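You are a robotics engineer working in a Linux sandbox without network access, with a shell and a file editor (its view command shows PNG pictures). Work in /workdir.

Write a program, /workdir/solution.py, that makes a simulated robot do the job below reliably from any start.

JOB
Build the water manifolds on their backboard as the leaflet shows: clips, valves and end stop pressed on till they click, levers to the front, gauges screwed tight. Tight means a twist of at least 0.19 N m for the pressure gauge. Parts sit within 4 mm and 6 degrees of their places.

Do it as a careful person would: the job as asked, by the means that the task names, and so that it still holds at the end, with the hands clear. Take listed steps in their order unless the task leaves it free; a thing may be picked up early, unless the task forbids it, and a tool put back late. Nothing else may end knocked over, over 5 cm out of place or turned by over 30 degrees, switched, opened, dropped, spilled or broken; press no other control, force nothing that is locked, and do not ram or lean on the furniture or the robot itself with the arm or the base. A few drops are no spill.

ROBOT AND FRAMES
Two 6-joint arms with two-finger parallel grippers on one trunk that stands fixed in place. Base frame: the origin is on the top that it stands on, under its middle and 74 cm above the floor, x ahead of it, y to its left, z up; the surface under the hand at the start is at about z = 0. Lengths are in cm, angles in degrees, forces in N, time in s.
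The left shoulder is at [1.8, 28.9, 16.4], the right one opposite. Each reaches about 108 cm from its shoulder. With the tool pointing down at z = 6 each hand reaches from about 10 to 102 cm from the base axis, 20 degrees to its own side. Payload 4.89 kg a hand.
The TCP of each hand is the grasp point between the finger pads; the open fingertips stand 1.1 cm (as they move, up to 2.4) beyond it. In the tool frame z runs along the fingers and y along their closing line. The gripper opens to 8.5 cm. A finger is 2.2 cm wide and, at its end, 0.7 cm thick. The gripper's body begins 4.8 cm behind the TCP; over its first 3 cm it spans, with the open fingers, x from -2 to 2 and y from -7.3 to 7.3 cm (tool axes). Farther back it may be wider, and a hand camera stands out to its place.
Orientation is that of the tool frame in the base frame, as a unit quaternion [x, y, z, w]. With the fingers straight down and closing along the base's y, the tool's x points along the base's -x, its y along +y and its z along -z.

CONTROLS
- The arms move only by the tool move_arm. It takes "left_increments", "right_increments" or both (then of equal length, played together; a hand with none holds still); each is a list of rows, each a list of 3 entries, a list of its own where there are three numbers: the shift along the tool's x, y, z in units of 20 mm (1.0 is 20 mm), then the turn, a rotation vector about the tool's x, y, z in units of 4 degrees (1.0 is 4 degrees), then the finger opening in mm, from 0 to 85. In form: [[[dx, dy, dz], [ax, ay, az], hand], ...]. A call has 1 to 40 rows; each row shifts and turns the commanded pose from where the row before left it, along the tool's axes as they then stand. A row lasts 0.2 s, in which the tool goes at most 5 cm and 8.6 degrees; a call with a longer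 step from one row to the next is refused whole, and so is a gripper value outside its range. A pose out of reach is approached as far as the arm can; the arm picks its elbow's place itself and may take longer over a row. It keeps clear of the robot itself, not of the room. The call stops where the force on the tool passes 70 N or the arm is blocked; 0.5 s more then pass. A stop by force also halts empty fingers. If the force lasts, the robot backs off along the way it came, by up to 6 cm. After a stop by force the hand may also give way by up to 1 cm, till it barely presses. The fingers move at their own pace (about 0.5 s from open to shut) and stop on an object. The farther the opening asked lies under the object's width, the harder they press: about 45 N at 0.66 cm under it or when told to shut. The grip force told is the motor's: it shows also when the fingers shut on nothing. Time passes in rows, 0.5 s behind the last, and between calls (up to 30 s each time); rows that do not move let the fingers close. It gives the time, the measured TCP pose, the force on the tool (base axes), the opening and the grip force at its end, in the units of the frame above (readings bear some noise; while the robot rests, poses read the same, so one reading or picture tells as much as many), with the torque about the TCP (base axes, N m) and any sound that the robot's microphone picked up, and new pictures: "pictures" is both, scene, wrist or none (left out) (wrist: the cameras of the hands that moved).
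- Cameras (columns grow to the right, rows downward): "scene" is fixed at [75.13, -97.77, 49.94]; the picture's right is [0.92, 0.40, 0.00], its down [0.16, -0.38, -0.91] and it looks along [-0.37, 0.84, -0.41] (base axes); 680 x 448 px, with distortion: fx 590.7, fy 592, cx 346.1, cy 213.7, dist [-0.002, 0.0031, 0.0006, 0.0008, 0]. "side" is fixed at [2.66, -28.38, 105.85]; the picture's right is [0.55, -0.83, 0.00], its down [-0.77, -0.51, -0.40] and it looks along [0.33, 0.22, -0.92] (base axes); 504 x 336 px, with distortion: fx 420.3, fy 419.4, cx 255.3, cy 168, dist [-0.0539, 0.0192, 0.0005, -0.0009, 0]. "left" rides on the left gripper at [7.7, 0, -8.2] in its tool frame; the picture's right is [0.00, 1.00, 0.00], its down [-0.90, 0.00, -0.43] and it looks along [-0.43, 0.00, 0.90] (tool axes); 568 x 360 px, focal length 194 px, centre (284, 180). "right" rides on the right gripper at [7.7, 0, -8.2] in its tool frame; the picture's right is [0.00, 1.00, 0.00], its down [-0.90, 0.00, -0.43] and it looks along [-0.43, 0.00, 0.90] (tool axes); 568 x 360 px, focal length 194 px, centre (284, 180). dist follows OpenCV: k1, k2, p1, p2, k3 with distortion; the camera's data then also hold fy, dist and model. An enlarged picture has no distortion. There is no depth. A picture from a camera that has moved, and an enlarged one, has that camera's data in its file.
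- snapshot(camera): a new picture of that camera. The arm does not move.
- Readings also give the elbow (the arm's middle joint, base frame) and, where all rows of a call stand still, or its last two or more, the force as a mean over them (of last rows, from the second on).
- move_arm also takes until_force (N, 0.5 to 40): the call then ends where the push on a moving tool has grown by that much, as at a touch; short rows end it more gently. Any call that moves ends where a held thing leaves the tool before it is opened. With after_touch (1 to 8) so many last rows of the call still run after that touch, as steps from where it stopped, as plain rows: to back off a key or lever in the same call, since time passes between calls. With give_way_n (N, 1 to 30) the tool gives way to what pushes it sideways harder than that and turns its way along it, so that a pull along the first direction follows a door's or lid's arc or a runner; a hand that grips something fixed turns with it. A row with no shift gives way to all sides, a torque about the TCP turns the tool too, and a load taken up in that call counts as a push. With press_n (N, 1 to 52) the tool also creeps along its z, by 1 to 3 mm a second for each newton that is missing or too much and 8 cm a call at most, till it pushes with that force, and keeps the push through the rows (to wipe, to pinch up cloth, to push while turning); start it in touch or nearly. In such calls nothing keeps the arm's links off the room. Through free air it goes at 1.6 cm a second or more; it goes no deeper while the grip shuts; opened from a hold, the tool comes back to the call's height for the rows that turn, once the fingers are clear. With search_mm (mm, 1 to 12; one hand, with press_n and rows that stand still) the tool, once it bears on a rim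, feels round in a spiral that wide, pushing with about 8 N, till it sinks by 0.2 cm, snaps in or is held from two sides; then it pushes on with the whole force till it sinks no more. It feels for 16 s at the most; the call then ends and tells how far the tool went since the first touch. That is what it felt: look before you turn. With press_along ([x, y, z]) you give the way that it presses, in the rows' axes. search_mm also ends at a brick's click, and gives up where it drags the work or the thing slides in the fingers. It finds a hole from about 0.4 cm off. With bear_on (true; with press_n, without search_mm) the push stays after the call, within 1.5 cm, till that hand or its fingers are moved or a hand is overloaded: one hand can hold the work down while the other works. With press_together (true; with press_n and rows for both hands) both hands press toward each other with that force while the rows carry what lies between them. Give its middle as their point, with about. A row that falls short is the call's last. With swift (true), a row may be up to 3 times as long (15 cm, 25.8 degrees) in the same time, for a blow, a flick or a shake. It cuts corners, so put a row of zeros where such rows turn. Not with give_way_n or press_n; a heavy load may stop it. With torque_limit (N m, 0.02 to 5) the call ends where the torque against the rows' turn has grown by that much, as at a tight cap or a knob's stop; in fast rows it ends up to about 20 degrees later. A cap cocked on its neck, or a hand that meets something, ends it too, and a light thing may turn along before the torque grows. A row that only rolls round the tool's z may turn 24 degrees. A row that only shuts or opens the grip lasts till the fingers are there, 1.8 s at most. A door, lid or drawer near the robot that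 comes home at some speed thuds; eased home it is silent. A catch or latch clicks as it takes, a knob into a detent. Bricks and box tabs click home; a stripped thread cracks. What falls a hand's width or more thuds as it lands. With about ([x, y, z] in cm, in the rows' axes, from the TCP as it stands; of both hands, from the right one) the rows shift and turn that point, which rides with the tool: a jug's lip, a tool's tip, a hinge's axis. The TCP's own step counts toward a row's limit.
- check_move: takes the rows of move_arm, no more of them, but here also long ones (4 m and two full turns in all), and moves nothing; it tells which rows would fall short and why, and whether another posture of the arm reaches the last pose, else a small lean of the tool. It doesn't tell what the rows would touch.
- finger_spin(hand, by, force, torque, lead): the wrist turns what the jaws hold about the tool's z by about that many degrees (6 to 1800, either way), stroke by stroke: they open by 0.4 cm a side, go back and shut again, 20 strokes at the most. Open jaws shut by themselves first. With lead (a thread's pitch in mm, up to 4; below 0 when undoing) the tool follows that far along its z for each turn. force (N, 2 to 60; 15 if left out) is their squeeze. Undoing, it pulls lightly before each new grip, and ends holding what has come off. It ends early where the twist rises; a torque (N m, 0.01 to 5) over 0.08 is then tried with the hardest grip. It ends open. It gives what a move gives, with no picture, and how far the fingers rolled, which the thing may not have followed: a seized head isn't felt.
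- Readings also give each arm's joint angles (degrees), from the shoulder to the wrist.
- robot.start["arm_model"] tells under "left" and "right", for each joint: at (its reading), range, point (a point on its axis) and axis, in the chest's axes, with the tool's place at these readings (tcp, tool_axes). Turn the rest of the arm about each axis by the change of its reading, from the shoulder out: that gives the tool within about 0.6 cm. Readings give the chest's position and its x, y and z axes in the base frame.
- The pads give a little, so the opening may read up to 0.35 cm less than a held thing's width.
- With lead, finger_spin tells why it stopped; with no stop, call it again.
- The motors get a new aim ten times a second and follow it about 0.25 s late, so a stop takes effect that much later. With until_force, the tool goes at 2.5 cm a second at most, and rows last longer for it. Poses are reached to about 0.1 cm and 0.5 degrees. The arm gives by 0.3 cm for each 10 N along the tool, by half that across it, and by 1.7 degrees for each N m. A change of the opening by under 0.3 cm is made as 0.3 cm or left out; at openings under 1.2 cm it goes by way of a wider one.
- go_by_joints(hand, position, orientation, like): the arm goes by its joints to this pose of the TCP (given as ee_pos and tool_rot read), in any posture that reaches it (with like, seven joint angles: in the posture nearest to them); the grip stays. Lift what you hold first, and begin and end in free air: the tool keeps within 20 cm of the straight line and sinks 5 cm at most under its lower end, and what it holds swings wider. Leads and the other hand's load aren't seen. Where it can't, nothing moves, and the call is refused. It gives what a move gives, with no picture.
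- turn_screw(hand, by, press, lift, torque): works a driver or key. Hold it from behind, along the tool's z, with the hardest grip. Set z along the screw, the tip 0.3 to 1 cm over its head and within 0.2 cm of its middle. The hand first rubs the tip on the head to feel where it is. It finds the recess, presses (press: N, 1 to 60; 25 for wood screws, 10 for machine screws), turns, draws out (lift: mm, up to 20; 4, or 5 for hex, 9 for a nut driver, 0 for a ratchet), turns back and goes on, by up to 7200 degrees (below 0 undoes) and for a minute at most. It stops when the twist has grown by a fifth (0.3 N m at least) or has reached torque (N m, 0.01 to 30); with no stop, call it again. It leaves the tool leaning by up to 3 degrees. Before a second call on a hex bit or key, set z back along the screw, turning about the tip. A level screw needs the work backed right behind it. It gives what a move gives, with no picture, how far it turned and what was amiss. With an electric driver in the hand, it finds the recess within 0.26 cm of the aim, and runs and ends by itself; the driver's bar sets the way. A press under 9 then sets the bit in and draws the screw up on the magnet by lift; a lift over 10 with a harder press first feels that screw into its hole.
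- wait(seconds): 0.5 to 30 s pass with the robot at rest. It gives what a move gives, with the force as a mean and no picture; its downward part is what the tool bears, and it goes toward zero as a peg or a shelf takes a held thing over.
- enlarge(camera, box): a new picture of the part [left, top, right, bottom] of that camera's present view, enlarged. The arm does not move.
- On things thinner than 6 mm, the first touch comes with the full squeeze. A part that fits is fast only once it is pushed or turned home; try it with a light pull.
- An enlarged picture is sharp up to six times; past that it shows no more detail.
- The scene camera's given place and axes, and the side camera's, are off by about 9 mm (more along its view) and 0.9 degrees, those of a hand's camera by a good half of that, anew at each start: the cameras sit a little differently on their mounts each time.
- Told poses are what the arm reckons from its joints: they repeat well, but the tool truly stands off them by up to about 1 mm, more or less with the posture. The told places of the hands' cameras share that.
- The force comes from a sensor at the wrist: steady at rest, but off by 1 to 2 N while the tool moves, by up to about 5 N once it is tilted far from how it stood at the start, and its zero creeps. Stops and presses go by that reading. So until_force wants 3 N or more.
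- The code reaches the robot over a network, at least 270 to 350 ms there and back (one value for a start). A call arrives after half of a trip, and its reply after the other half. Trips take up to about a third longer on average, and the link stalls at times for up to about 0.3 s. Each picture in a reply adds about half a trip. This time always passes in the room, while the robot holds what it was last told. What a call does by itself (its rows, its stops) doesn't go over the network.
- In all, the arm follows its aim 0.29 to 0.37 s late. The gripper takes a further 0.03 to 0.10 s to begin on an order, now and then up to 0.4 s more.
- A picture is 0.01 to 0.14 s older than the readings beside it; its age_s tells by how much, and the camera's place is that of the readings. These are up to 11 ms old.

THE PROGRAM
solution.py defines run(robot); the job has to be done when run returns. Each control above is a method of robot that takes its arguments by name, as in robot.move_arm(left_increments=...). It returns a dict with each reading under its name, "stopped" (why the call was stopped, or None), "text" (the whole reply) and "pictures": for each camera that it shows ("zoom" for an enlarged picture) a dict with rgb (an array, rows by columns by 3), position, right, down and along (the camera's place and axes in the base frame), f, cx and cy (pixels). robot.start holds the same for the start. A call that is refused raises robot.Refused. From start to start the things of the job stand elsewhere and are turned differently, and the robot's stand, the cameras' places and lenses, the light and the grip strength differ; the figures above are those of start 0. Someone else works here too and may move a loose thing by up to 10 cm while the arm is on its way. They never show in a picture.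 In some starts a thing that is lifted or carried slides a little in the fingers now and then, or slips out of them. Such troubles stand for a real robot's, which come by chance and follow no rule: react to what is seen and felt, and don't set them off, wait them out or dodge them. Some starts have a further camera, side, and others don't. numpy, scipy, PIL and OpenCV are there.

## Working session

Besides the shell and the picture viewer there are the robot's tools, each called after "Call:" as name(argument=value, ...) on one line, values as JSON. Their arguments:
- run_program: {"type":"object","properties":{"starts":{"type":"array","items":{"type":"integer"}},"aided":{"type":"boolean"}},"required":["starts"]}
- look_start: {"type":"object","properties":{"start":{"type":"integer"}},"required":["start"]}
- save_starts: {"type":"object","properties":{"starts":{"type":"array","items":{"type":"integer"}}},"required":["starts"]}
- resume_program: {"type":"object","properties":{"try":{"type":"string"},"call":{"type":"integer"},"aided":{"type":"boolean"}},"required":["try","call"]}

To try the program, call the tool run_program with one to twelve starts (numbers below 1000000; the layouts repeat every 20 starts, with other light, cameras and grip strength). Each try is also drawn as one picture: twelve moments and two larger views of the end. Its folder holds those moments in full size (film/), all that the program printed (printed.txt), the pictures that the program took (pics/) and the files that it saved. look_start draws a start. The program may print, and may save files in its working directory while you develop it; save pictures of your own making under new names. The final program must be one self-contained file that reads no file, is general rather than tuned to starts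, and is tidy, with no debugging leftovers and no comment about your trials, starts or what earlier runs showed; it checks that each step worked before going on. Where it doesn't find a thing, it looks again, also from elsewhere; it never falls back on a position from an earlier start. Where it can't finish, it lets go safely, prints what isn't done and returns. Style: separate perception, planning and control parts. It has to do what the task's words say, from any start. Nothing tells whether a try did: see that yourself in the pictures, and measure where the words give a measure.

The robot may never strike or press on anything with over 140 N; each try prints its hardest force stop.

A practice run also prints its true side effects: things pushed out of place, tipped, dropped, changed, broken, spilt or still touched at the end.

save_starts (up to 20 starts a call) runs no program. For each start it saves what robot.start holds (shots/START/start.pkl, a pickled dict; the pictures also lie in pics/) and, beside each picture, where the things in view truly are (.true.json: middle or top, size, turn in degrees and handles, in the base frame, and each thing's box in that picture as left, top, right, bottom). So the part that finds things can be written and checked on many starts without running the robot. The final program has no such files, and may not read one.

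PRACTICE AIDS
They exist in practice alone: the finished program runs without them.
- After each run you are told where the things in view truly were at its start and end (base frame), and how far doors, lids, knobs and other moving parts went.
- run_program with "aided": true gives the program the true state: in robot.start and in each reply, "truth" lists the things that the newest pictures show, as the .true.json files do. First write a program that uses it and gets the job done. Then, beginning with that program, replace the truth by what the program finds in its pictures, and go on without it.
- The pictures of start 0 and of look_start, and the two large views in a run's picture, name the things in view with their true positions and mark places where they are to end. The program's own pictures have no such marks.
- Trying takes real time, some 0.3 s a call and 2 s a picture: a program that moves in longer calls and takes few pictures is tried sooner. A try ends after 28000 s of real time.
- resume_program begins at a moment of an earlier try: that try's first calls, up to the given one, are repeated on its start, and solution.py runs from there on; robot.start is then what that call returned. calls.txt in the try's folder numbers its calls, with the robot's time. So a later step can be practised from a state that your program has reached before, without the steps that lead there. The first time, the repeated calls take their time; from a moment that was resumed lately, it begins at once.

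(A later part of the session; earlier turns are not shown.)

```bash
cd /workdir; cat dev/src/30_planning.py
```

```text
# ======================================================================================
# Planning
# ======================================================================================

ROOMY, SNUG = 1.6, 0.1                       # the clearances kept on the way and at a grasp
ARM_ROOM = 1.0                               # and that of the arm's links
BERTH = 4.0                                  # and that between the two arms
SLACK = 0.8                                  # by how much a way may fall short of these where there is no other
HOVER = 9.0                                  # the height over a grasp from which the hand comes down
SKYLINE = 12.5                               # long ways lead over any loose thing, wherever it stands
FULLY_OPEN = 8.5


class Linkage:
    """The kinematics of one arm, from the robot's own description of it."""
    HOME = np.array([0.0, 0, 0, 90, 90, 90, 0])
    UPPER_ARM, ARM = slice(11), slice(28)    # which of its balls cover the upper arm, and all but the hand
    MOVING = slice(5, None)                  # and which can be moved out of the way

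    def __init__(self, model, chest):
        self.at, self.range = np.array(model["at"]), np.array(model["range"])
        self.points, self.axes = apply(chest, model["point"]), np.array(model["axis"]) @ chest[:3, :3].T
        axes = Rotation.from_matrix(np.transpose(model["tool_axes"])).as_matrix()
        self.tool = chest @ pose(model["tcp"], axes)
        self.base = self.points[0]

    def forward(self, angles):
        """The tool's pose, and a point on each joint's axis with its direction."""
        frame, points, axes = np.eye(4), [], []
        for point, axis, angle in zip(self.points, self.axes, angles - self.at):
            points.append(apply(frame, point))
            axes.append(frame[:3, :3] @ axis)
            rotation = spin(axis * angle)
            frame = frame @ pose(point - rotation @ point, rotation)
        return frame @ self.tool, np.array(points), np.array(axes)

    def solve(self, goal):
        """The joint angles for a tool pose, with the elbow up and the wrist unflipped; None if there are none."""
        angles = self.HOME.copy()
        tool = self.forward(angles)[0]
        wrist = apply(goal, (0, 0, -24))
        angles[0] = wrap(heading(wrist - self.base) - heading(tool[:3, 3] - self.base)) * self.axes[0, 2]
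        tool, _, axes = self.forward(angles)
        angles[6] = wrap(heading(goal[:, 1]) - heading(tool[:, 1])) * axes[6, 2]
        for _ in range(25):
            tool, points, axes = self.forward(angles)
            error = np.append(goal[:3, 3] - tool[:3, 3], rotation_vector(goal[:3, :3] @ tool[:3, :3].T))
            if np.abs(error).max() < 0.01:
                angles[6] = wrap(angles[6])
                return angles
            jacobian = np.hstack([np.radians(np.cross(axes, tool[:3, 3] - points)), axes])
            step = jacobian @ np.linalg.solve(jacobian.T @ jacobian + 1e-4 * np.eye(6), error)
            angles += step / max(1.0, np.abs(step).max() / 25)
        return None

    def balls(self, angles):
        """Balls (x, y, z, radius) that cover the arm from its shoulder to its hand."""
        tool, (hub, shoulder, _, elbow, *wrist), _ = self.forward(angles)
        palm, neck, camera = apply(tool, ((0, 0, -4), (0, 0, -11), (8, 0, -11)))
        links = ((hub, hub + 1.1 * (shoulder - hub), 7.0, 3), (shoulder, elbow + shoulder - hub, 6.0, 8),
                 (elbow + shoulder - hub, elbow, 6.5, 3), (elbow, wrist[0], 5.5, 8), (wrist[0], wrist[1], 5.5, 3),
                 (wrist[1], wrist[2], 5.5, 3), (wrist[2], palm, 5.5, 5), (neck, camera, 3.0, 2))
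        return np.vstack([np.linspace((*a, radius), (*b, radius), count) for a, b, radius, count in links])

    def allows(self, angles, slack=0.0):
        """Whether a posture keeps off the joints' ends and off the wrist's dead points."""
        if angles is None:
            return False
        spare = np.minimum(angles - self.range[:, 0], self.range[:, 1] - angles)[np.ptp(self.range, axis=1) > 0]
        return min(spare.min(), 74 - abs(angles[5] - 90), angles[3] - 8) > 4 - 3 * slack

    def strain(self, angles):
        """How awkward a posture is: 0 for a half-bent elbow and an unwound wrist."""
        return ((angles[3] - 95) / 60) ** 2 * 0.5 + (angles[6] / 175) ** 2 * 0.5 + ((angles[5] - 90) / 60) ** 2 * 0.3


def box_corners(boxes):
    return boxes[:, (0, 1, 2), np.array(list(itertools.product((0, 1), repeat=3)))].reshape(-1, 3)


def box_gap(tool, boxes, points):
    """The least distance from each point to boxes in the tool frame; below zero it lies in one."""
    local = apply(inverse(tool), points)[:, None]
    beyond = np.maximum(boxes[..., 0] - local, local - boxes[..., 1])
    return np.min(np.linalg.norm(np.maximum(beyond, 0), axis=2) + np.minimum(beyond.max(2), 0), axis=1)


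def ball_gap(first, second):
    return np.min(cdist(first[:, :3], second[:, :3]) - first[:, 3:] - second[:, 3])


class Room:
    """The obstacles round the arms, for asking how far a hand or an arm keeps from them."""

    def __init__(self, bench, *left_out):
        self.bench = bench
        points = np.vstack([[(0, 0, 0)], *(apply(t.pose, skin(t.kind.shape)) for t in bench.things(*left_out))])
        self.for_arm, self.for_hand = cKDTree(points), cKDTree(np.vstack([points, skin(TRUNK)]))

    def gap(self, tool, boxes):
        """The least distance from boxes in the tool frame to anything, as far as it is under ROOMY."""
        low, high = boxes[..., 0], boxes[..., 1]
        tips = apply(tool, box_corners(boxes))
        gap = min(ROOMY, np.min(tips[:, 2] - SLAB * self.bench.over_slab(tips)), self.bench.wall_gap(tips).min() - 2)
        reach = np.linalg.norm(high - low, axis=1) / 2 + ROOMY
        for k, near in enumerate(self.for_hand.query_ball_point(apply(tool, (low + high) / 2), reach)):
            if near:
                gap = min(gap, box_gap(tool, boxes[k:k + 1], self.for_hand.data[near]).min())
        return gap

    def is_bare(self, frame, footprint):
        """Whether a box that stands on the bench has room all round."""
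        ground = apply(frame, np.linspace(footprint[0, :, 0], footprint[0, :, 1], 5))
        near = self.for_hand.query_ball_point(frame[:3, 3], np.linalg.norm(footprint) + ROOMY)
        return (self.bench.wall_gap(ground).min() > 4
                and np.all(box_gap(frame, footprint, self.for_hand.data[near]) > ROOMY))

    def arm_gap(self, balls, tool, boxes):
        """The least distance from an arm to anything, or from its hand to its own upper arm."""
        arm, upper = balls[Linkage.ARM], balls[Linkage.UPPER_ARM]
        gaps = (self.for_arm.query(arm[:, :3])[0], self.bench.wall_gap(arm[:, :3]) - 2, arm[:, 2])
        return min(np.min(gaps - arm[:, 3]), np.min(box_gap(tool, boxes, upper[:, :3]) - upper[:, 3]))


@dataclass(eq=False)
class Limb:
    """What planning needs to know of an arm."""
    side: str
    linkage: Linkage
    mount: np.ndarray

    def boxes(self, opening, load=None):
        """Boxes round the hand and round its load, a thing whose pose is given in the tool frame."""
        boxes = hand_boxes(opening, self.mount[:3, 3])
        if load is None:
            return boxes
        points = apply(load.pose, corners(load.kind.shape))
        return np.vstack([boxes, [np.column_stack([points.min(0), points.max(0)])]])

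    def effort(self, tool, room, load=None):
        """How awkward it is for the arm to hold this pose; infinite where it can't."""
        angles = self.linkage.solve(tool)
        if self.linkage.allows(angles) and room.arm_gap(self.linkage.balls(angles), tool, self.boxes(5, load)) > ARM_ROOM:
            trespass = max(46 - np.linalg.norm((tool[:3, 3] - self.linkage.base * (1, -1, 1))[:2]), 0)
            return self.linkage.strain(angles) + trespass / 8
        return np.inf

    def access(self, tool, opening, room, load=None):
        """How awkward it is for the arm to come to this pose along its fingers, or to leave it so."""
        hover = backed(tool, HOVER)
        if room.gap(hover, self.boxes(opening)) < ROOMY - SLACK:
            return np.inf
        return (self.effort(tool, room, load) + self.effort(hover, room, load)) / 2

    def swept(self, poses, load=None):
        """Balls that cover the arm and its load in all these poses."""
        postures = [angles for angles in map(self.linkage.solve, poses) if angles is not None]
        balls = [self.linkage.balls(angles) for angles in postures]
        if load is not None:
            points = skin(load.kind.shape)
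            points = points[np.unique((points / 3).round(), axis=0, return_index=True)[1]]
            balls += [np.column_stack([apply(tool @ load.pose, points), np.full(len(points), 2.0)]) for tool in poses]
        return np.vstack(balls)


def raised(tool, by):
    return shift(z=by) @ tool


def backed(tool, by):
    return tool @ shift(z=-by)


def sweep(limb, start, end, spare, slack, cramped):
    """The tool's poses as the joints turn evenly from one pose to another; None if it isn't clear.

    spare(tool, balls) tells the room to spare at the hand, at the arm, and toward the other arm.
    From a cramped start it is enough that none of them gets less than it has been.
    """
    first, last = limb.linkage.solve(start), limb.linkage.solve(end)
    if first is None or not limb.linkage.allows(last, slack):
        return None
    poses, least = [], np.where((cramped, cramped, True), -np.inf, -slack)
    for angles in np.linspace(first, last, int(np.abs((last - first) * (2, 2, 0, 2, 1, 1, 1)).max() / 6) + 2):
        poses.append(limb.linkage.forward(angles)[0])
        gaps = spare(poses[-1], limb.linkage.balls(angles))
        if np.any(gaps < least):
            return None
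        least = np.maximum(least, np.minimum(gaps - (0.2, 0.2, 1.0), -slack))
    return poses


def routes(limb, start, goal, room, boxes, other=None):
    """Clear ways between two poses: up, across (turning early or late) and down; roomy and low ones first."""
    def spare(tool, balls):
        return np.array([room.gap(tool, boxes) - ROOMY, room.arm_gap(balls, tool, boxes) - ARM_ROOM,
                         0.0 if other is None else ball_gap(balls, other) - BERTH])

    level = min(start[2, 3], goal[2, 3])
    if np.linalg.norm((goal - start)[:2, 3]) > 8:
        drops = [tool[2, 3] - apply(tool, box_corners(boxes))[:, 2].min() for tool in (start, goal)]
        level = max(level, SKYLINE + max(drops))
    stages = [(slack, False, rise) for slack in (0.0, SLACK) for rise in (0, 2, 4, 7, 11, 16, 22, 30)]
    stages += [(SLACK, True, rise) for rise in (11, 22, 4)]
    bends = [(late, 0.0) for late in (0.0, 0.5, 1.0)] + [(0.3, aside) for aside in (18, -18)] * (other is not None)
    for (slack, cramped, rise), (late, aside) in itertools.product(stages, bends):
        first, last = (raised(tool, max(level + rise - tool[2, 3], 0)) for tool in (start, goal))
        if min(room.gap(tool, boxes) for tool in ([last] if cramped else [first, last])) < ROOMY - slack:
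            continue
        way = (last - first)[:3, 3]
        middle = shift(*(late * way + aside * unit(np.cross(way, Z)))) @ first
        before = sweep(limb, first, middle, spare, slack, cramped) if late else [first]
        after = before and sweep(limb, middle, last, spare, slack, cramped)
        if after:
            yield [[first], before[1:] + after[1:], [goal]]


def viewpoint(limb, target, height, yaw, aside=0.0):
    """The tool pose whose camera looks down on the target from this height, clear of the fingers."""
    tool = downward((0, 0, 0), yaw)
    eye = target + apply(tool, (0.2 * height, aside, -height))
    return shift(*(eye - apply(tool, limb.mount[:3, 3]))) @ tool


def stereo_choices(limbs, target, height, room, yaw=None):
    """Pairs of viewpoints side by side, over a target or else beside it; the easiest first, or those nearest a heading."""
    for slants in ((0.0,), (-0.6, 0.6)):
        choices = []
        for limb, way, lift, slant in itertools.product(limbs, range(0, 360, 30), (0, 8, 16), slants):
            pair = [viewpoint(limb, target, height + lift, way, (slant + side) * height) for side in (-0.2, 0.2)]
            if min(room.gap(tool, limb.boxes(FULLY_OPEN)) for tool in pair) >= ROOMY:
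                effort = max(limb.effort(tool, room) for tool in pair)
                choices.append((effort + lift / 4 + (0 if yaw is None else abs(wrap(way - yaw)) / 45), limb, pair))
        choices.sort(key=lambda choice: choice[0])
        for limb in dict.fromkeys(choice[1] for choice in choices):
            yield from [choice[1:] for choice in choices if choice[1] is limb and np.isfinite(choice[0])][:5]


def parking_choices(limb, swept, room):
    """High poses for an idle arm with their distance from the other arm's way, the most fitting first."""
    outward, choices = np.sign(limb.linkage.base[1]), []
    workplace = np.array([(*room.bench.board.centre[:2], z, 20) for z in (10, 30, 50)])
    for bearing, (radius, height) in itertools.product(range(-45, 121, 15), ((36, 42), (30, 54), (26, 64))):
        place = limb.linkage.base * (1, 1, 0) + radius * spin(Z * outward * bearing) @ X + height * Z
        tool = downward(place, 180 + outward * bearing)
        if room.bench.wall_gap(place[None])[0] > 12 and np.isfinite(limb.effort(tool, room)):
            balls = limb.swept([tool])
            gap = ball_gap(balls[Linkage.MOVING], swept)
            merit = min(gap, 10) + 0.3 * min(ball_gap(balls, workplace), 10) - 0.02 * abs(bearing) - 0.03 * height
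            choices.append((merit, gap, tool))
    return [choice[1:] for choice in sorted(choices, key=lambda choice: -choice[0])]


@dataclass
class Grasp:
    """A way for a hand to take a thing."""
    limb: Limb
    tool: np.ndarray
    width: float
    opening: float
    cost: float

    def load(self, thing):
        return Thing(thing.kind, inverse(self.tool) @ thing.pose)


def free_opening(limb, tool, width, room):
    """The opening that leaves the fingers most room round a thing of this width, and that room."""
    return max(((min(room.gap(tool, limb.boxes(width + play)), 0.8 * play), width + play)
                for play in (1.4, 1.0, 0.7, 0.5)), key=lambda option: option[0])[::-1]


def tightness(gap):
    return 4 * max(0.6 - gap, 0)


def rate_grasps(limbs, candidates, room):
    """Those of the (tool, width, cost) candidates that a hand can take, the best first."""
    grasps = []
    for (tool, width, cost), limb in itertools.product(candidates, limbs):
        opening, gap = free_opening(limb, tool, width, room)
        if gap >= SNUG and room.gap(tool, limb.boxes(width)) >= SNUG - 0.05:
            grasps.append(Grasp(limb, tool, width, opening, cost + limb.access(tool, opening, room) + tightness(gap)))
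    return sorted((grasp for grasp in grasps if np.isfinite(grasp.cost)), key=lambda grasp: grasp.cost)


def grips_from_above(thing):
    return [(thing.pose @ downward(np.add(grip.tips, Z * tip_reach(grip.width)), yaw), grip.width, 1.5 * rank)
            for rank, grip in enumerate(thing.kind.grips) for yaw in grip.yaws]


def pinch(thing, tips):
    """How the fingers shut on a thing with their tips at this pose: (tool, width, cost), or None if they can't."""
    points = apply(inverse(tips) @ thing.pose, skin(thing.kind.shape))
    points = points[np.abs(points[:, 0]) < 2.2]
    inset = np.min((1.1, thing.kind.girth + 1, 1.9) - np.abs(points + (0, 0, 1.9)), axis=1)
    near = np.abs(points[:, 1]) < thing.kind.girth
    between, well_between = points[near & (inset > -0.05)], points[near & (inset > 0.25)]
    if len(well_between) < 4:
        return None
    low, high = between[:, 1].min(), between[:, 1].max()
    width = high - low
    contacts = [between[np.abs(between[:, 1] - side) < 0.08][:, ::2] for side in (low, high)]
    skew = max(cdist(*contacts).min() - 0.3, 0) / max(width, 0.1)
    step = np.array([0, (low + high) / 2, -tip_reach(width)])
    hand = np.array([*finger_boxes(width + 0.4), palm_box(width)])
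    if width < 0.7 or skew > 0.45 or box_gap(pose(step), hand, points).min() < 0.1:
        return None
    return tips @ pose(step), width, 4 * skew + 3 * (width - np.ptp(well_between[:, 1]))


def closing_lines(thing):
    """Directions along which the fingers might shut on a thing, each with a cost for meeting it askew."""
    up = thing.pose[:3, 2]
    lines = [(unit(np.cross(up, Z)), 0.0)] if 5 < thing.lean < 175 else []
    lines += [(axis, 0.0) for axis in ([up] if thing.kind.round else thing.pose[:3, :3].T) if abs(axis[2]) < 0.75]
    for way in (spin(Z * yaw) @ X for yaw in range(0, 180, 15)):
        lines.append((way, 0.1 + 6 * abs(way @ up) * np.sqrt(1.001 - (way @ up) ** 2) + 1.5 * (not thing.kind.round)))
    return [(sign * line, cost) for line, cost in lines for sign in (1, -1)]


def slant(tool):
    """A cost for a hand that doesn't point down, and more for fingers that stand one above the other."""
    return (angle_between(tool[:3, 2], -Z) / 57) ** 3 + 1.5 * tool[2, 1] ** 2


def pinches(thing, limb, room, pitches):
    """For each closing line and pitch of the hand, the best (tool, width, cost) by which to take a fallen thing."""
    handles = list(enumerate(apply(thing.pose, thing.kind.handles)))
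    for (line, askew), pitch in itertools.product(closing_lines(thing), pitches):
        across = unit(np.cross(line, -Z))
        axes = np.column_stack([across, line, np.cross(across, line)]) @ spin(Y * pitch)
        options = []
        for (rank, handle), depth in itertools.product(handles, (0.9, 0.6, 0.35, 0.1, -0.3)):
            extra = askew + 0.2 * rank + 1.2 * (0.9 - depth)
            found = None if any(extra > option[2] for option in options) else pinch(
                thing, pose(handle + depth * axes[:, 2], axes))
            if found is not None:
                tool, width, cost = found
                gap = room.gap(tool, limb.boxes(width + 0.5))
                if gap >= SNUG:
                    options.append((tool, width, cost + extra + tightness(gap)))
        if options:
            yield min(options, key=lambda option: option[2])


@lru_cache(maxsize=None)
def toppling(kind):
    """Ways in which gravity may point in a kind's frame, the leans at which it then comes to rest, and its falls."""
    middle = np.average([solid.centre for solid in kind.shape], axis=0,
                        weights=[np.prod(solid.high - solid.low) for solid in kind.shape])
    arms = corners(kind.shape)[ConvexHull(corners(kind.shape)).vertices] - middle
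    start = down = unit(np.random.default_rng(0).normal(size=(3000, 3)))
    for _ in range(300):
        foot = arms[np.argmax(down @ arms.T, axis=1)]
        down = unit(down - 0.04 * unit(foot - np.sum(foot * down, axis=1, keepdims=True) * down))
    return start, np.degrees(np.arccos(-down[:, 2])), np.max(start @ arms.T, axis=1) - np.max(down @ arms.T, axis=1)


def unrest(kind, rotation):
    """A cost for letting go of a thing with this rotation: for the lean it will end with, and for its fall."""
    downs, leans, falls = toppling(kind)
    near = downs @ -rotation[2] > np.cos(np.radians(14))
    return leans[near].mean() / 25 + 0.5 * falls[near].mean()


def turnings(thing, tool, boxes):
    """The (cost, rotation) in which a hand that took a thing at this pose can best set it down."""
    upward = unit(np.cross(thing.pose[:3, 2], Z))
    turns = [upward * thing.lean * share for share in (1, 0.85, 0.7, 0.55, 0.4, 0.25, 0)]
    turns += [tool[:3, 1] * angle for angle in range(-135, 136, 15)] + [tool[:3, 0] * a for a in (-40, -25, 25, 40)]
    body, hand = apply(thing.pose, corners(thing.kind.shape)), apply(tool, box_corners(boxes))
    options = [(np.inf, None)]
    for way in map(spin, turns):
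        turned = pose(rotation=way) @ tool
        if np.min(hand @ way[2]) > np.min(body @ way[2]) + 0.15 and turned[2, 2] < -0.25:
            rotation = way @ thing.pose[:3, :3]
            exact = angle_between(rotation[:, 2], Z) < 0.1
            options.append((unrest(thing.kind, rotation) + slant(turned) - 0.8 * exact, rotation))
    return min(options, key=lambda option: option[0])


def at_rest(thing, rotation):
    """The thing's pose with this rotation, its middle over the origin and its foot on the bench."""
    frame = pose(rotation=rotation)
    centre = apply(frame, bounds(thing.kind.shape)[0])
    return shift(-centre[0], -centre[1], -apply(frame, corners(thing.kind.shape))[:, 2].min()) @ frame


def free_spots(bench, thing, room):
    """Other bare places, inside the ground on which things have been seen to rest; the most open first."""
    slab = apply(bench.board.pose, corners(BOARD.shape))[:, :2]
    hull = ConvexHull(np.vstack([slab, *bench.footing])).equations
    grid = apply(bench.board.pose, [(x, y, 0) for x in range(-48, 49, 4) for y in range(-32, 13, 4)])
    grid = grid[np.all(grid[:, :2] @ hull[:, :2].T + hull[:, 2] < 2, axis=1) & ~bench.over_slab(grid, 3)]
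    space, away = room.for_hand.query(grid + Z)[0], np.linalg.norm(grid - thing.centre, axis=1)
    merit = np.minimum(space, 10) + 0.3 * np.minimum(np.linalg.norm(grid, axis=1), 34) - 0.05 * away
    order = np.argsort(-merit)
    return grid[order][(space[order] > 3) & (away[order] > 5)][:20]


def deliveries(grasp, load, goals, room, gap):
    """Those goals for a held thing at which the hand can let go of it, the easiest first."""
    options = []
    for goal in goals:
        tool = goal @ inverse(load.pose)
        clear = room.gap(tool, grasp.limb.boxes(grasp.width + 1.0))
        if clear >= gap:
            options.append((grasp.limb.access(tool, grasp.width + 1.0, room, load) + 2 * max(1.0 - clear, 0), goal))
    return [goal for cost, goal in sorted(options, key=lambda option: option[0]) if np.isfinite(cost)]


def mounting_plans(limbs, thing, seat, room):
    """(grasp, goal) pairs that bring a thing to its seat, if it is upright enough."""
    if thing.lean > 50:
        return
    yaws = range(0, 360, 30) if thing.kind.round else (0, 180) if thing.kind is CLIP else (0,)
    for grasp in rate_grasps(limbs, grips_from_above(thing), room):
        for goal in deliveries(grasp, grasp.load(thing), [seat @ turn(Z, yaw) for yaw in yaws], room, SNUG)[:2]:
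            yield grasp, goal


def setting_down(grasp, load, rotation, spots, room):
    """Poses on bare spots in which a held thing can be left with this rotation, in any heading."""
    length = np.argmax(np.ptp(corners(load.kind.shape), axis=0))
    rest = at_rest(load, spin(-Z * heading(rotation[:, length])) @ rotation)
    points = apply(rest, corners(load.kind.shape))
    footprint = np.array([np.column_stack([points.min(0), points.max(0)])])
    yaws = heading(room.bench.board.pose[:, 0]) + np.arange(0, 360, 30 if load.radius < 10 else 15)
    for spot in spots:
        frames = [shift(*spot) @ turn(Z, yaw) for yaw in yaws]
        goals = [frame @ rest for frame in frames if room.is_bare(frame, footprint)]
        yield from deliveries(grasp, load, goals, room, 0.1)[:2]


def clearing_plans(limbs, thing, bench, room):
    """(grasp, goal) pairs that bring a thing to a bare spot; those first that leave it most nearly upright."""
    spots = free_spots(bench, thing, room)
    for pitches in (range(-60, 61, 15), (-37, -23, -8, 8, 23, 37)):
        options = []
        for tool, width, cost in pinches(thing, limbs[0], room, pitches):
            remains, rotation = turnings(thing, tool, limbs[0].boxes(width + 1.0))
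            if rotation is not None:
                options.append((cost + slant(tool) + remains, (tool, width, cost), rotation))
        for _, candidate, rotation in sorted(options, key=lambda option: option[0]):
            for grasp in rate_grasps(limbs, [candidate], room):
                for goal in itertools.islice(setting_down(grasp, grasp.load(thing), rotation, spots, room), 3):
                    yield grasp, goal


def in_trough(thing, board):
    """Whether a thing lies low between the places of the two manifolds."""
    return np.all(np.abs(apply(inverse(board.pose), thing.centre)) < (SADDLE_X, 3, CLIP_Z))


def ways_out(thing, room):
    """Level shifts that take a hemmed-in thing to where a hand has more room, the best first."""
    board, points = room.bench.board.pose, apply(thing.pose, skin(thing.kind.shape))
    if in_trough(thing, room.bench.board):
        x, y, _ = apply(inverse(board) @ thing.pose, thing.kind.handles[-1])
        ways = ((OPEN_X - x, -y, 0), (OPEN_X - x, 0, 0), (0, -y, 0), (3, 0, 0))
        return [board[:3, :3] @ way for way in ways if np.linalg.norm(way) > 0.3]
    walls = room.for_hand.data[room.for_hand.data[:, 2] > points[:, 2].min() + 0.5]
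    gaps, nearest = cKDTree(walls).query(points)
    away = unit(np.sum((points - walls[nearest]) / (gaps[:, None] + 0.3) ** 3, axis=0) * (1, 1, 0))
    return [4 * away, 2 * away]


def dragging_plans(limbs, thing, room):
    """(limb, tool, way) for shut fingertips to rest on a low thing and draw it along, the best first."""
    points = apply(thing.pose, skin(thing.kind.shape))
    crests = [points[np.argmax(points[:, 2] - 3 * np.linalg.norm(points[:, :2] - handle[:2], axis=1) ** 2)]
              for handle in apply(thing.pose, thing.kind.handles)]
    yaws = heading(room.bench.board.pose[:, 0]) + np.arange(0, 360, 45)
    stances = [(0, 0), *((side * pitch, side) for side in (1, -1) for pitch in (0, 7, 14, 22, 30))]
    for way in ways_out(thing, room) if np.ptp(points[:, 2]) < 6 else ():
        options = []
        for crest, yaw, (pitch, edge), limb in itertools.product(crests, yaws, stances, limbs):
            tool = downward(crest, yaw, pitch) @ shift(x=0.8 * edge, z=-tip_reach(SHUT))
            stations = (shift(*(share * way - 0.2 * Z)) @ tool for share in np.linspace(0, 1, 7))
            if all(room.gap(station, limb.boxes(SHUT)) > 0 for station in stations):
                cost = tightness(room.gap(tool, limb.boxes(SHUT))) + abs(edge) + 0.3 * np.linalg.norm(crest - thing.centre)
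                options.append((cost + limb.access(tool, FULLY_OPEN, room), limb, tool))
        options.sort(key=lambda option: option[0])
        yield from [(limb, tool, way) for cost, limb, tool in options if np.isfinite(cost)][:6]


def neighbours(bench, thing, seat):
    """The other loose things that stand close enough to a thing or to its seat to hinder a hand, nearest first."""
    def apart(other):
        return cdist(apply(other.pose, skin(other.kind.shape)), [thing.centre, seat[:3, 3]]).min()

    return sorted((other for other in bench.loose if other is not thing and apart(other) < 8), key=apart)
```

```bash
cd /workdir; cat dev/src/40_control.py
```

```text
# ======================================================================================
# Control
# ======================================================================================

SHUT = 0.0
GIVE = 0.03                                  # cm by which the arm yields to each newton along the tool


class Setback(Exception):
    """Something didn't go as planned; the step can be tried again after a fresh look."""


class Link:
    """The robot's calls, with the newest readings and the clicks heard so far."""

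    def __init__(self, robot):
        self.robot, self.readings, self.clicks = robot, dict(robot.start), 0

    def call(self, name, **arguments):
        reply = getattr(self.robot, name)(**arguments)
        self.readings.update(reply)
        heard = str(reply.get("heard"))
        self.clicks += heard.count("snap") + heard.count("click")
        return reply


class Arm(Limb):
    """One arm with its gripper and its camera."""

    def __init__(self, link, side):
        self.link, self.side = link, side
        self.offset = np.zeros(3)            # from the arm's own reckoning to the frame shared by both
        self.asked = FULLY_OPEN
        self.load = None
        self.other = None
        start = link.robot.start
        chest = pose(start["chest position"], np.transpose(start["chest axes"]))
        super().__init__(side, Linkage(start["arm_model"][side], chest),
                         inverse(self.tool) @ camera_pose(start["pictures"][side]))

    def reading(self, name):
        return np.array(self.link.readings[f"{self.side}_{name}"], float)

    @property
    def tool(self):
        return pose(self.reading("ee_pos") + self.offset, Rotation.from_quat(self.reading("tool_rot")).as_matrix())

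    @property
    def opening(self):
        return float(self.reading("gripper_width"))

    @property
    def balls(self):
        return self.linkage.balls(self.reading("joint angles"))

    @property
    def bulk(self):
        """Balls that cover the arm and what it holds."""
        return self.balls if self.load is None else self.swept([self.tool], self.load)

    @property
    def flipped(self):
        angles = self.linkage.solve(self.tool)
        return angles is None or np.abs(wrap(angles - self.reading("joint angles"))).max() > 30

    def rows(self, poses, step, swing=8.0):
        """The rows that lead the tool through these poses, at most so far and so much of a turn at a time."""
        rows, last = [], self.tool
        for goal in poses:
            change = inverse(last) @ goal
            shove, twist = change[:3, 3], rotation_vector(change[:3, :3])
            count = int(max(np.linalg.norm(shove) / step, np.linalg.norm(twist) / swing)) + 1
            rows += [[(shove @ spin(twist * k / count) / count / 2).tolist(), (twist / count / 4).tolist(),
                      10 * self.asked] for k in range(count)]
            last = goal
        return rows

    def send(self, rows, **options):
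        for first in range(0, len(rows), 40):
            reply = self.link.call("move_arm", **{f"{self.side}_increments": rows[first:first + 40]}, **options)
            if self.load is not None and self.opening < 0.4:
                raise Setback(f"the {self.load.kind.name} slipped out of the fingers")
            if reply["stopped"]:
                break
        return reply

    def stay(self, count, **options):
        return self.send([[[0, 0, 0], [0, 0, 0], 10 * self.asked]] * count, **options)

    def can_follow(self, legs):
        """The robot's own word on whether it can follow these lists of poses and keep clear of itself."""
        kept = [self.tool]
        for leg in legs:
            for here, after in zip(leg, leg[1:]):
                if distance(kept[-1], after) > 14 or np.linalg.norm(rotation_vector(kept[-1][:3, :3].T @ after[:3, :3])) > 45:
                    kept.append(here)
            kept += leg[-1:]
        rows = self.rows(kept[1:], np.inf, np.inf)
        try:
            reply = self.link.call("check_move", **{f"{self.side}_increments": rows})
        except self.link.robot.Refused:
            return False
        return not any("fall short" in key for key in reply)

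    def move(self, poses, step=4.0):
        if len(poses) == 1 and np.abs(poses[0] - self.tool).max() < 0.02:
            return
        reply = self.send(self.rows(poses, step))
        if not reply["stopped"] and distance(self.tool, poses[-1]) > 0.3:
            reply = self.send(self.rows(poses[-1:], 1.0))
        if reply["stopped"] or distance(self.tool, poses[-1]) > 1.0:
            raise Setback(f"the {self.side} arm stopped short: {reply['stopped'] or 'out of reach'}")

    def withdraw(self, by):
        """Draws the hand back along its fingers, as far of this as it goes."""
        self.send(self.rows([backed(self.tool, by)], 2.0))

    def feel(self, goal, force, step):
        """Goes toward a pose till something pushes back; tells whether something did."""
        return bool(self.send(self.rows([goal], step), until_force=force)["stopped"])

    def above(self, tool):
        return self.tool[2, 3] - tool[2, 3]

    def set_opening(self, opening):
        if opening != self.asked:
            self.asked = min(opening, FULLY_OPEN)
            self.stay(2)

    def press(self, force, **options):
        self.stay(8, press_n=force, press_along=(-self.tool[2, :3]).tolist(), **options)

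    def ease_off(self):
        """Takes back most of a downward push, without pulling."""
        push = self.reading("contact_force")[2] - 5
        if push > 3:
            self.send(self.rows([raised(self.tool, GIVE * push)], 1.0))

    def roll(self, angle, **options):
        self.send(self.rows([self.tool @ turn(Z, angle)], 1.0, 12.0), **options)

    def screw(self, torque, lead):
        """Turns what the fingers hold till it is tight; tells whether the twist rose to the torque."""
        for _ in range(4):
            reply = self.link.call("finger_spin", hand=self.side, by=900, force=25, torque=torque, lead=lead)
            self.asked = max(self.opening, SHUT)
            if "rose to the torque" in str(reply["stopped"]):
                return True
            if self.opening < 0.4:
                break
        return False

    def unflip(self, tool):
        """Swings round to face a pose, then goes there by the joints into the usual posture; tells whether it did."""
        like, hub, start = self.linkage.solve(tool), pose(self.linkage.base), self.tool
        swing = self.linkage.axes[0] * (like[0] - self.reading("joint angles")[0])
        inward = (self.linkage.base - start[:3, 3]) * (0.2, 0.2, 0)
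        way = [twisted(hub, (0, 0, 0, *(share * swing))) @ shift(*(share * inward)) @ start
               for share in np.linspace(0.1, 1, 10)]
        if self.can_follow([way]):
            self.move(way)
        try:
            self.link.call("go_by_joints", hand=self.side, position=tool[:3, 3].tolist(),
                           orientation=Rotation.from_matrix(tool[:3, :3]).as_quat().tolist(), like=like.tolist())
        except self.link.robot.Refused:
            return False
        return not self.flipped

    def view(self, point=None, span=None):
        """A picture of the span round a point, or of all that the camera sees."""
        lens = self.link.robot.start["pictures"][self.side]
        size = np.array(lens["rgb"].shape[1::-1])
        local = None if point is None else apply(inverse(self.tool @ self.mount), point)
        if local is None or lens["f"] * span > 0.95 * size[0] * local[2]:
            picture = self.link.call("snapshot", camera=self.side)["pictures"][self.side]
        else:
            half = size / size[0] * max(lens["f"] * span / local[2], size[0] / 6) / 2
            middle = np.clip(local[:2] / local[2] * lens["f"] + (lens["cx"], lens["cy"]), half, size - half)
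            frame = np.concatenate([middle - half, middle + half]).round().astype(int).tolist()
            picture = self.link.call("enlarge", camera=self.side, box=frame)["pictures"]["zoom"]
        joints = np.vstack([self.balls[Linkage.UPPER_ARM], self.other.balls])[:, :3]
        return View(picture, self.tool, self.opening, self.mount, joints)


class Pilot:
    """Moves the arms through the room, one at a time, and keeps the idle one out of the way."""

    def __init__(self, link, bench):
        self.bench = bench
        self.misses = []                     # tool poses at which a grasp has failed
        self.barred = set()                  # journeys found impossible since an arm last moved
        left, right = self.arms = [Arm(link, side) for side in ("left", "right")]
        left.other, right.other = right, left

    def path(self, arm, start, goal, room, load=None):
        return next(routes(arm, start, goal, room, arm.boxes(arm.asked if load is None else 5.0, load)), None)

    def travel(self, arm, goal, right_of_way=True):
        """Takes an arm to a pose by a clear way; tells whether there is one."""
        journey = (arm.side, goal.round().tobytes(), right_of_way)
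        if journey in self.barred:
            return False
        room, boxes = Room(self.bench), arm.boxes(arm.opening, arm.load)
        direct = next(routes(arm, arm.tool, goal, room, boxes), None)
        if direct is not None:
            if right_of_way and self.make_way(arm.other, arm.swept([arm.tool, *sum(direct, [])], arm.load)):
                direct = next(routes(arm, arm.tool, goal, room, boxes), None)
            detours = itertools.islice(routes(arm, arm.tool, goal, room, boxes, arm.other.bulk), 4)
            for legs in itertools.chain([direct] if direct else [], detours):
                if self.passes(arm, [arm.tool, *sum(legs, [])], arm.load) and arm.can_follow(legs):
                    self.barred.clear()
                    for leg in legs:
                        arm.move(leg, 4.0 if arm.load is None else 2.5)
                    return True
        self.barred.add(journey)
        return False

    def passes(self, arm, poses, load):
        """Whether a load, which the robot's own check doesn't see, keeps off the arm that doesn't hold it."""
        return (load is None and arm.other.load is None) or ball_gap(arm.swept(poses, load), arm.other.bulk) > 0

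    def park(self, idle, swept):
        """Takes an arm farther from some space; tells whether it could, or None where no place is any better."""
        present = ball_gap(idle.balls[Linkage.MOVING], swept)
        if present < BERTH + 2 and idle in self.arms:
            places = [tool for gap, tool in parking_choices(idle, swept, Room(self.bench))[:6] if gap > present + 1]
            if places:
                return any(self.travel(idle, tool, right_of_way=False) for tool in places)
        return None

    def make_way(self, idle, swept):
        """Moves the idle arm off the space that the other is about to sweep; tells whether that one had to move."""
        if self.park(idle, swept) is not False:
            return False
        refuge = parking_choices(idle, swept, Room(self.bench))[0][1]
        retreat = self.path(idle, idle.tool, refuge, Room(self.bench))
        yielded = bool(retreat and self.park(idle.other, idle.swept([idle.tool, *sum(retreat, [])])))
        if yielded:
            self.park(idle, swept)
        return yielded

    def groups(self, first):
        """The arms in the order in which to try them: together, or the given one before the other."""
        return [self.arms] if first is None else [[arm] for arm in sorted(self.arms, key=lambda arm: arm is not first)]

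    def look(self, target, span, first=None, yaw=None):
        """A pair of views down on a place, and the arm that took them."""
        height = float(np.clip(0.62 * span, 19, 36))
        for arm, pair in itertools.chain(*(stereo_choices(group, target, height, Room(self.bench), yaw)
                                           for group in self.groups(first))):
            pair.sort(key=lambda tool: distance(tool, arm.tool))
            views = []
            for tool in pair:
                if not self.travel(arm, tool):
                    break
                arm.set_opening(FULLY_OPEN)
                views.append(arm.view(target, span))
            else:
                return views, arm
        raise Setback("no camera gets over the place to be looked at")

    def unspoilt(self, plan):
        """Whether a plan's grasp is unlike any that has failed twice."""
        tool = plan[0].tool
        return sum(distance(tool, miss) < 0.7 and angle_between(tool[:3, 2], miss[:3, 2]) < 18
                   and abs(tool[:3, 1] @ miss[:3, 1]) > 0.95 for miss in self.misses) < 2

    def feasible(self, plans, thing, first=None):
        """The first of the (grasp, goal) pairs from plans(arms, room) that an arm can carry out."""
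        whole, cleared = Room(self.bench), Room(self.bench, thing)
        for grasp, goal in itertools.chain(*(itertools.islice(filter(self.unspoilt, plans(arms, cleared)), 40)
                                             for arms in self.groups(first))):
            arm, load = grasp.limb, grasp.load(thing)
            release = goal @ inverse(load.pose)
            there = self.path(arm, arm.tool, backed(grasp.tool, HOVER), whole)
            onward = there and self.path(arm, grasp.tool, raised(release, HOVER / 2), cleared, load)
            if onward:
                laden = [grasp.tool, *sum(onward, []), release]
                swept = np.vstack([arm.swept([arm.tool, *sum(there, [])]), arm.swept(laden, load)])
                if self.make_way(arm.other, swept):
                    there = self.path(arm, arm.tool, backed(grasp.tool, HOVER), whole) or there
                if self.passes(arm, laden, load) and arm.can_follow([*there, [grasp.tool], *onward, [release]]):
                    return grasp, goal
        return None
```

```bash
cd /workdir; sed -n 1,290p dev/src/50_job.py
```

```text
# ======================================================================================
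# Job
# ======================================================================================

ATTEMPTS = 24
TIGHT = 0.30                                 # N m asked of the wrist, for a margin over the 0.19 needed
THREAD_LEAD = 1.8                            # mm a turn
SURVEY = ((-34, 0), (0, -19), (33, -12), (35, 7))                # places round the board, in its frame
FARTHER = ((0, 0), (-26, -22), (-52, 0), (52, -4), (-36, 18), (38, 22), (22, -32), (-12, -34), (50, -24))


@dataclass(eq=False)
class Step:
    """One part of the leaflet: what goes where, and by which means it is made fast."""
    name: str
    kind: Kind
    means: str
    place: np.ndarray                        # in the board's frame, or in that of the step it is built on
    on: "Step" = None
    delivered: bool = False                  # a part has been brought to the place
    fastened: bool = False                   # it has clicked, or taken the full push or twist
    thing: Thing = None                      # the part, once it is seen to sit home
    attempts: int = 0


def leaflet_steps():
    tubes = {colour: Step(kind.name, kind, "lay", shift(0, SADDLE_Y[colour], SADDLE_Z))
             for colour, kind in MANIFOLD.items()}
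    clips = [Step(f"{side} clip", CLIP, "press", shift(x, 0, CLIP_Z))
             for side, x in (("left", -SADDLE_X), ("right", SADDLE_X))]
    outlets = {"red": (VALVE["red"], VALVE["red"], STOP), "blue": (VALVE["blue"],) * 3}
    fittings = [Step(f"{kind.name} on outlet {k + 1}", kind, "press", shift(STUB_X[k], 0, STUB_SEAT), tubes[colour])
                for colour in tubes for k, kind in enumerate(outlets[colour])]
    gauges = [Step(f"gauge on the {tube.name}", GAUGE, "screw", shift(PORT_X, 0, PORT_SEAT), tube)
              for tube in tubes.values()]
    return [*tubes.values(), *clips, *fittings, *gauges]


def deviation(thing, seat):
    """How a thing is off its seat: sideways, in height, in tilt and in heading."""
    local = inverse(seat) @ thing.pose
    twist = 0.0 if thing.kind.round else abs(wrap(heading(local[:, 0])))
    return (np.hypot(*local[:2, 3]), local[2, 3], angle_between(local[:3, 2], Z),
            min(twist, 180 - twist) if thing.kind is CLIP else twist)


def lined_up(thing, seat):
    aside, _, tilt, twist = deviation(thing, seat)
    return aside < 0.35 and tilt < 6 and twist < 5.5


def sits_home(thing, seat):
    return lined_up(thing, seat) and abs(deviation(thing, seat)[1]) < 0.35


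class Builder:
    def __init__(self, robot):
        self.link, self.bench = Link(robot), Bench()
        self.pilot = Pilot(self.link, self.bench)
        self.steps = leaflet_steps()
        self.trouble = []                    # places near which a lost thing should be
        self.setbacks = 0                    # after each, things are looked at from other sides

    # ---- getting to know the bench

    def get_ready(self):
        arms = self.pilot.arms
        for arm in arms:
            arm.move([raised(arm.tool, max(42 - arm.tool[2, 3], 0))])
        self.find_board([arm for arm in arms if not arm.flipped])
        for arm in [arm for arm in arms if arm.flipped]:
            stances = [downward((40, y * np.sign(arm.linkage.base[1]), 44), 180) for y in (30, 40, 50)]
            if not any(self.bench.wall_gap(tool[None, :3, 3])[0] > 20 and arm.unflip(tool) for tool in stances):
                arms.remove(arm)
        self.find_leaflet()
        for arm in sorted(arms, key=lambda arm: np.linalg.norm(arm.linkage.base - self.bench.board.centre)):
            self.calibrate(arm)
        for place in SURVEY:
            self.scan(self.on_board(*place), 56)

    @property
    def front(self):
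        """The heading of a hand that looks down between the manifolds from both of its viewpoints."""
        return heading(-self.bench.board.pose[:, 1])

    def on_board(self, x, y, z=2.0):
        return apply(self.bench.board.pose, (x, y, z))

    def find_board(self, arms):
        """Till the board is seen, the wall behind it is unknown: the hands only turn and draw in."""
        starts = {arm: arm.tool for arm in arms}
        for inward, yaw, arm in itertools.product((0.1, 0.3), (0, 50, -50), arms):
            tool = shift(*((arm.linkage.base - starts[arm][:3, 3]) * (inward, inward, 0))) @ starts[arm] @ turn(Z, yaw)
            if self.pilot.travel(arm, tool, right_of_way=False):
                for middle in (None, *apply(tool, [(0, aside, 40) for aside in (0, -26, 26)])):
                    for glimpse in detect([arm.view(middle, 84)], BOARD, [])[:2]:
                        self.bench.board = recognise_board([arm.view(glimpse.centre, 64)], glimpse)
                        if self.bench.board is not None:
                            return
        raise Setback("the backboard wasn't found")

    def find_leaflet(self):
        """The leaflet stands behind the board; till it is seen, the whole space there is taken for it."""
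        board = self.bench.board

        def behind(places, _):
            x, y, _ = apply(inverse(board.pose), places).T
            return (np.abs(x) < 25) & (y > 10) & (y < WALL_Y - 4)

        self.bench.leaflet = Thing(LEAFLET, board.pose @ shift(y=19))
        for side in (0, 30, -30):
            views, _ = self.pilot.look(self.on_board(0, 13, 14), 66, yaw=self.front + side)
            for leaflet in detect(views, LEAFLET, [], wanted=behind):
                if leaflet.score > SURE and angle_between(leaflet.pose[:3, 1], board.pose[:3, 1]) < 35:
                    self.bench.leaflet = leaflet
                    return

    def calibrate(self, arm):
        """Finds how a hand's camera sits, and ties the arm's reckoning to the board."""
        bench, views = self.bench, []
        inward = heading(arm.linkage.base - bench.board.centre)
        for x, height, side in ((0, 34, 0), (-12, 21, 75), (12, 30, 110), (12, 21, -75), (-12, 30, -110), (0, 23, 0)):
            for slack in (1.0, 0.7, 0.4):
                if self.pilot.travel(arm, viewpoint(arm, self.on_board(x, -1, 3), height, inward + side * slack)):
                    views.append(arm.view(self.on_board(x / 2, 0, 3), 1.45 * height))
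                    break
        mount, board = calibrate(views, bench.board, [bench.leaflet], arm.mount) if views else (None, None)
        if len(views) < 3 or board.score < SURE:
            raise Setback(f"the {arm.side} camera couldn't be calibrated")
        arm.mount = mount
        if bench.footing:
            arm.offset = bench.board.pose[:3, 3] - board.pose[:3, 3]
        else:
            bench.board = board
            bench.footing.append(board.centre[:2])

    def scan(self, target, span, first=None, yaw=None, sought=None):
        """Looks at a place and notes the loose things there."""
        views, arm = self.pilot.look(target, span, first, yaw)
        self.bench.update(views, sought)
        self.pilot.barred.clear()
        return views, arm

    def search(self, kind):
        """Looks for a missing thing: where it was lost, then all over the bench, from new sides each time."""
        lacking, close = self.bench.lacking(kind), 28 + 2 * bounds(kind.shape)[1]
        near = [thing.centre for thing in self.bench.loose if thing.kind in VALVE.values()][:1]
        block = [self.bench.block.centre] if self.bench.block else near
        places = [(place, span, self.side_to_look_from(side)) for span, side in ((close, 0), (close + 20, 1), (close, 2))
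                  for place in self.trouble[::-1]]
        if self.bench.over_slab(np.reshape(self.trouble, (-1, 3)), 8).any():
            places[1:1] = [(self.on_board(x, 0), close, self.front) for x in (-7, 7)]
        places += [(place, close, self.side_to_look_from()) for place in block if kind is STOP or kind in VALVE.values()]
        places += [(self.on_board(*place), max(close, 52), self.side_to_look_from()) for place in SURVEY + FARTHER]
        for place, span, yaw in places:
            try:
                self.scan(place, span, yaw=yaw, sought=kind)
            except Setback:
                continue
            if self.bench.lacking(kind) < lacking:
                return

    def inspect(self, thing, first):
        """A close look at a loose thing; gives it as now measured, with the views and the arm."""
        views, arm = self.scan(thing.centre, 24 + 1.3 * thing.radius, first, self.heading_for(thing), thing.kind)
        self.trouble = [thing.centre]
        found = [other for other in self.bench.loose if other.kind is thing.kind and other is not thing
                 and np.linalg.norm(other.centre - thing.centre) < 3]
        if thing in self.bench.loose:
            self.bench.loose.remove(thing)
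        if not found:
            raise Setback(f"the {thing.kind.name} isn't where it was")
        return min(found, key=lambda other: np.linalg.norm(other.centre - thing.centre)), views, arm

    def side_to_look_from(self, further=0):
        return 180 + (0, 80, -80)[(self.setbacks + further) % 3]

    def heading_for(self, thing):
        """The heading of a hand that looks at a thing; a long one should cross its picture from left to right."""
        if thing.kind in MANIFOLD.values():
            return heading(thing.pose[:, 0]) + (90 if thing.pose[1, 0] > 0 else -90) + (0, 35, -35)[self.setbacks % 3]
        if in_trough(thing, self.bench.board):
            return self.front + (0, 30, -30)[self.setbacks % 3]
        return self.side_to_look_from() if self.setbacks else None

    # ---- handling

    def pick(self, thing, grasp, views):
        """Takes a thing, after a last look from right above it."""
        arm, bench = grasp.limb, self.bench
        if not self.pilot.travel(arm, backed(grasp.tool, HOVER)):
            raise Setback(f"there is no way to the {thing.kind.name}")
        view, others = arm.view(thing.centre, 10 + 2 * thing.radius), bench.things(thing)
        if agreement([view], thing, others)[1] > 0.3:
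            latest = fit([*views, view], thing, others, reaches=(0.3, 0.15, 0.12))
            if agreement([view], latest, others)[0] < DOUBTFUL:
                raise Setback(f"the {thing.kind.name} has moved")
            grasp.tool = shift(*(latest.centre - thing.centre)) @ grasp.tool
            if not thing.kind.round:
                grasp.tool = twisted(pose(latest.centre), (0, 0, 0, *rotation_vector(
                    latest.pose[:3, :3] @ thing.pose[:3, :3].T))) @ grasp.tool
            thing.pose = latest.pose
        arm.set_opening(grasp.opening)
        arm.feel(grasp.tool, 7, 0.4)
        if distance(arm.tool, grasp.tool) > 0.35:
            self.pilot.misses.append(grasp.tool)
            arm.withdraw(HOVER - distance(arm.tool, grasp.tool))
            raise Setback(f"the fingers met something on the way to the {thing.kind.name}")
        load = grasp.load(thing)
        missed = (inverse(arm.tool) @ grasp.tool)[:3, 3] * (1, 0, 1)
        arm.set_opening(SHUT)
        if abs(arm.opening - grasp.width + 0.05) > 0.4:
            self.pilot.misses.append(grasp.tool)
            arm.set_opening(grasp.opening)
            arm.withdraw(HOVER)
            raise Setback(f"the fingers didn't shut on the {thing.kind.name}")
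        bench.loose.remove(thing)
        arm.load = Thing(thing.kind, shift(*missed) @ load.pose)
        return self.held_pose(arm)

    def held_pose(self, arm, before=None):
        """The held thing as the hand's camera sees it, posed in the tool frame; it may have slid or swung since."""
        tool, kind = arm.tool, arm.load.kind
        view, held = arm.view(apply(tool, (0, 0, 2.5)), 15 + 0.6 * arm.load.radius), tool @ arm.load.pose

        def sight(motion):
            return fit([view], Thing(kind, motion @ held), [], IN_HAND, (0.5, 0.3, 0.15, 0.1, 0.08), tool[:3, :3])

        best = sight(np.eye(4))
        if before is not None:
            best = max([best, *(sight(shift(z=-slide)) for slide in (0.5, 1.0, 1.6))],
                       key=lambda thing: thing.score + 0.04 * (thing is best))
        if before is not None and best.score < before.score - 0.15:
            pads = tool @ shift(z=tip_reach(arm.opening) - 0.8)
            best = max([best, *(sight(twisted(pads, (0, 0, 0, 0, swing, 0))) for swing in range(-48, 49, 12))],
                       key=lambda thing: thing.score + 0.05 * (thing is best))
        return Thing(kind, inverse(tool) @ best.pose, best.score)

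    def carry(self, arm, goal, first_sight):
        """Brings the held thing over its goal and gives the tool pose that sets it there."""
        load, tool = arm.load, goal @ inverse(arm.load.pose)
        if not self.pilot.travel(arm, raised(tool, HOVER / 2)):
            raise Setback(f"there is no way for the {load.kind.name}")
        sight = self.held_pose(arm, first_sight)
        slip = sight.pose @ inverse(first_sight.pose)
        points = apply(first_sight.pose, corners(load.kind.shape))
        if np.linalg.norm(apply(slip, points) - points, axis=1).max() > 0.2 and sight.score > DOUBTFUL:
            load.pose, room = slip @ load.pose, Room(self.bench)
            tool = goal @ inverse(load.pose)
            if angle_between(slip[:3, 2], Z) > 5 and (room.gap(tool, arm.boxes(arm.opening + 1.0)) < 0
                                                      or not np.isfinite(arm.effort(tool, room))):
                raise Setback(f"the {load.kind.name} has swung in the fingers")
            arm.move([raised(tool, HOVER / 2)], 1.0)
        return tool

    def let_go(self, arm):
        """Opens the fingers a little and draws the hand straight back."""
        arm.load = None
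        arm.ease_off()
        if arm.asked == SHUT and arm.opening > 0.4:
            arm.set_opening(arm.opening + 1.0)
        arm.withdraw(HOVER)

    def put_down(self, arm, tool):
        arm.move([raised(tool, 1.5)], 1.5)
        arm.feel(raised(tool, -0.4), 4, 0.15)
        self.bench.loose.append(Thing(arm.load.kind, arm.tool @ arm.load.pose))
        self.let_go(arm)

    def clear(self, thing, arm, views):
        """Stands a thing up on a bare spot, or moves it there; tells whether there was a way."""
        plan = self.pilot.feasible(lambda arms, room: clearing_plans(arms, thing, self.bench, room), thing, arm)
        if plan is not None:
            grasp, goal = plan
            first_sight = self.pick(thing, grasp, views)
            self.put_down(grasp.limb, self.carry(grasp.limb, goal, first_sight))
        return plan is not None

    def drag(self, thing):
        """Draws a thing that the fingers can't get round to more open ground; tells whether there was a way."""
        for arm, tool, way in dragging_plans(self.pilot.arms, thing, Room(self.bench, thing)):
            if self.pilot.travel(arm, backed(tool, HOVER)):
                arm.set_opening(SHUT)
                if arm.feel(raised(tool, 1.0), 5, 0.4):
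                    arm.withdraw(HOVER / 2)
                    raise Setback(f"the fingers met something on the way to the {thing.kind.name}")
                arm.feel(raised(tool, -0.8), 4, 0.12)
                start = raised(arm.tool, -0.2)
```

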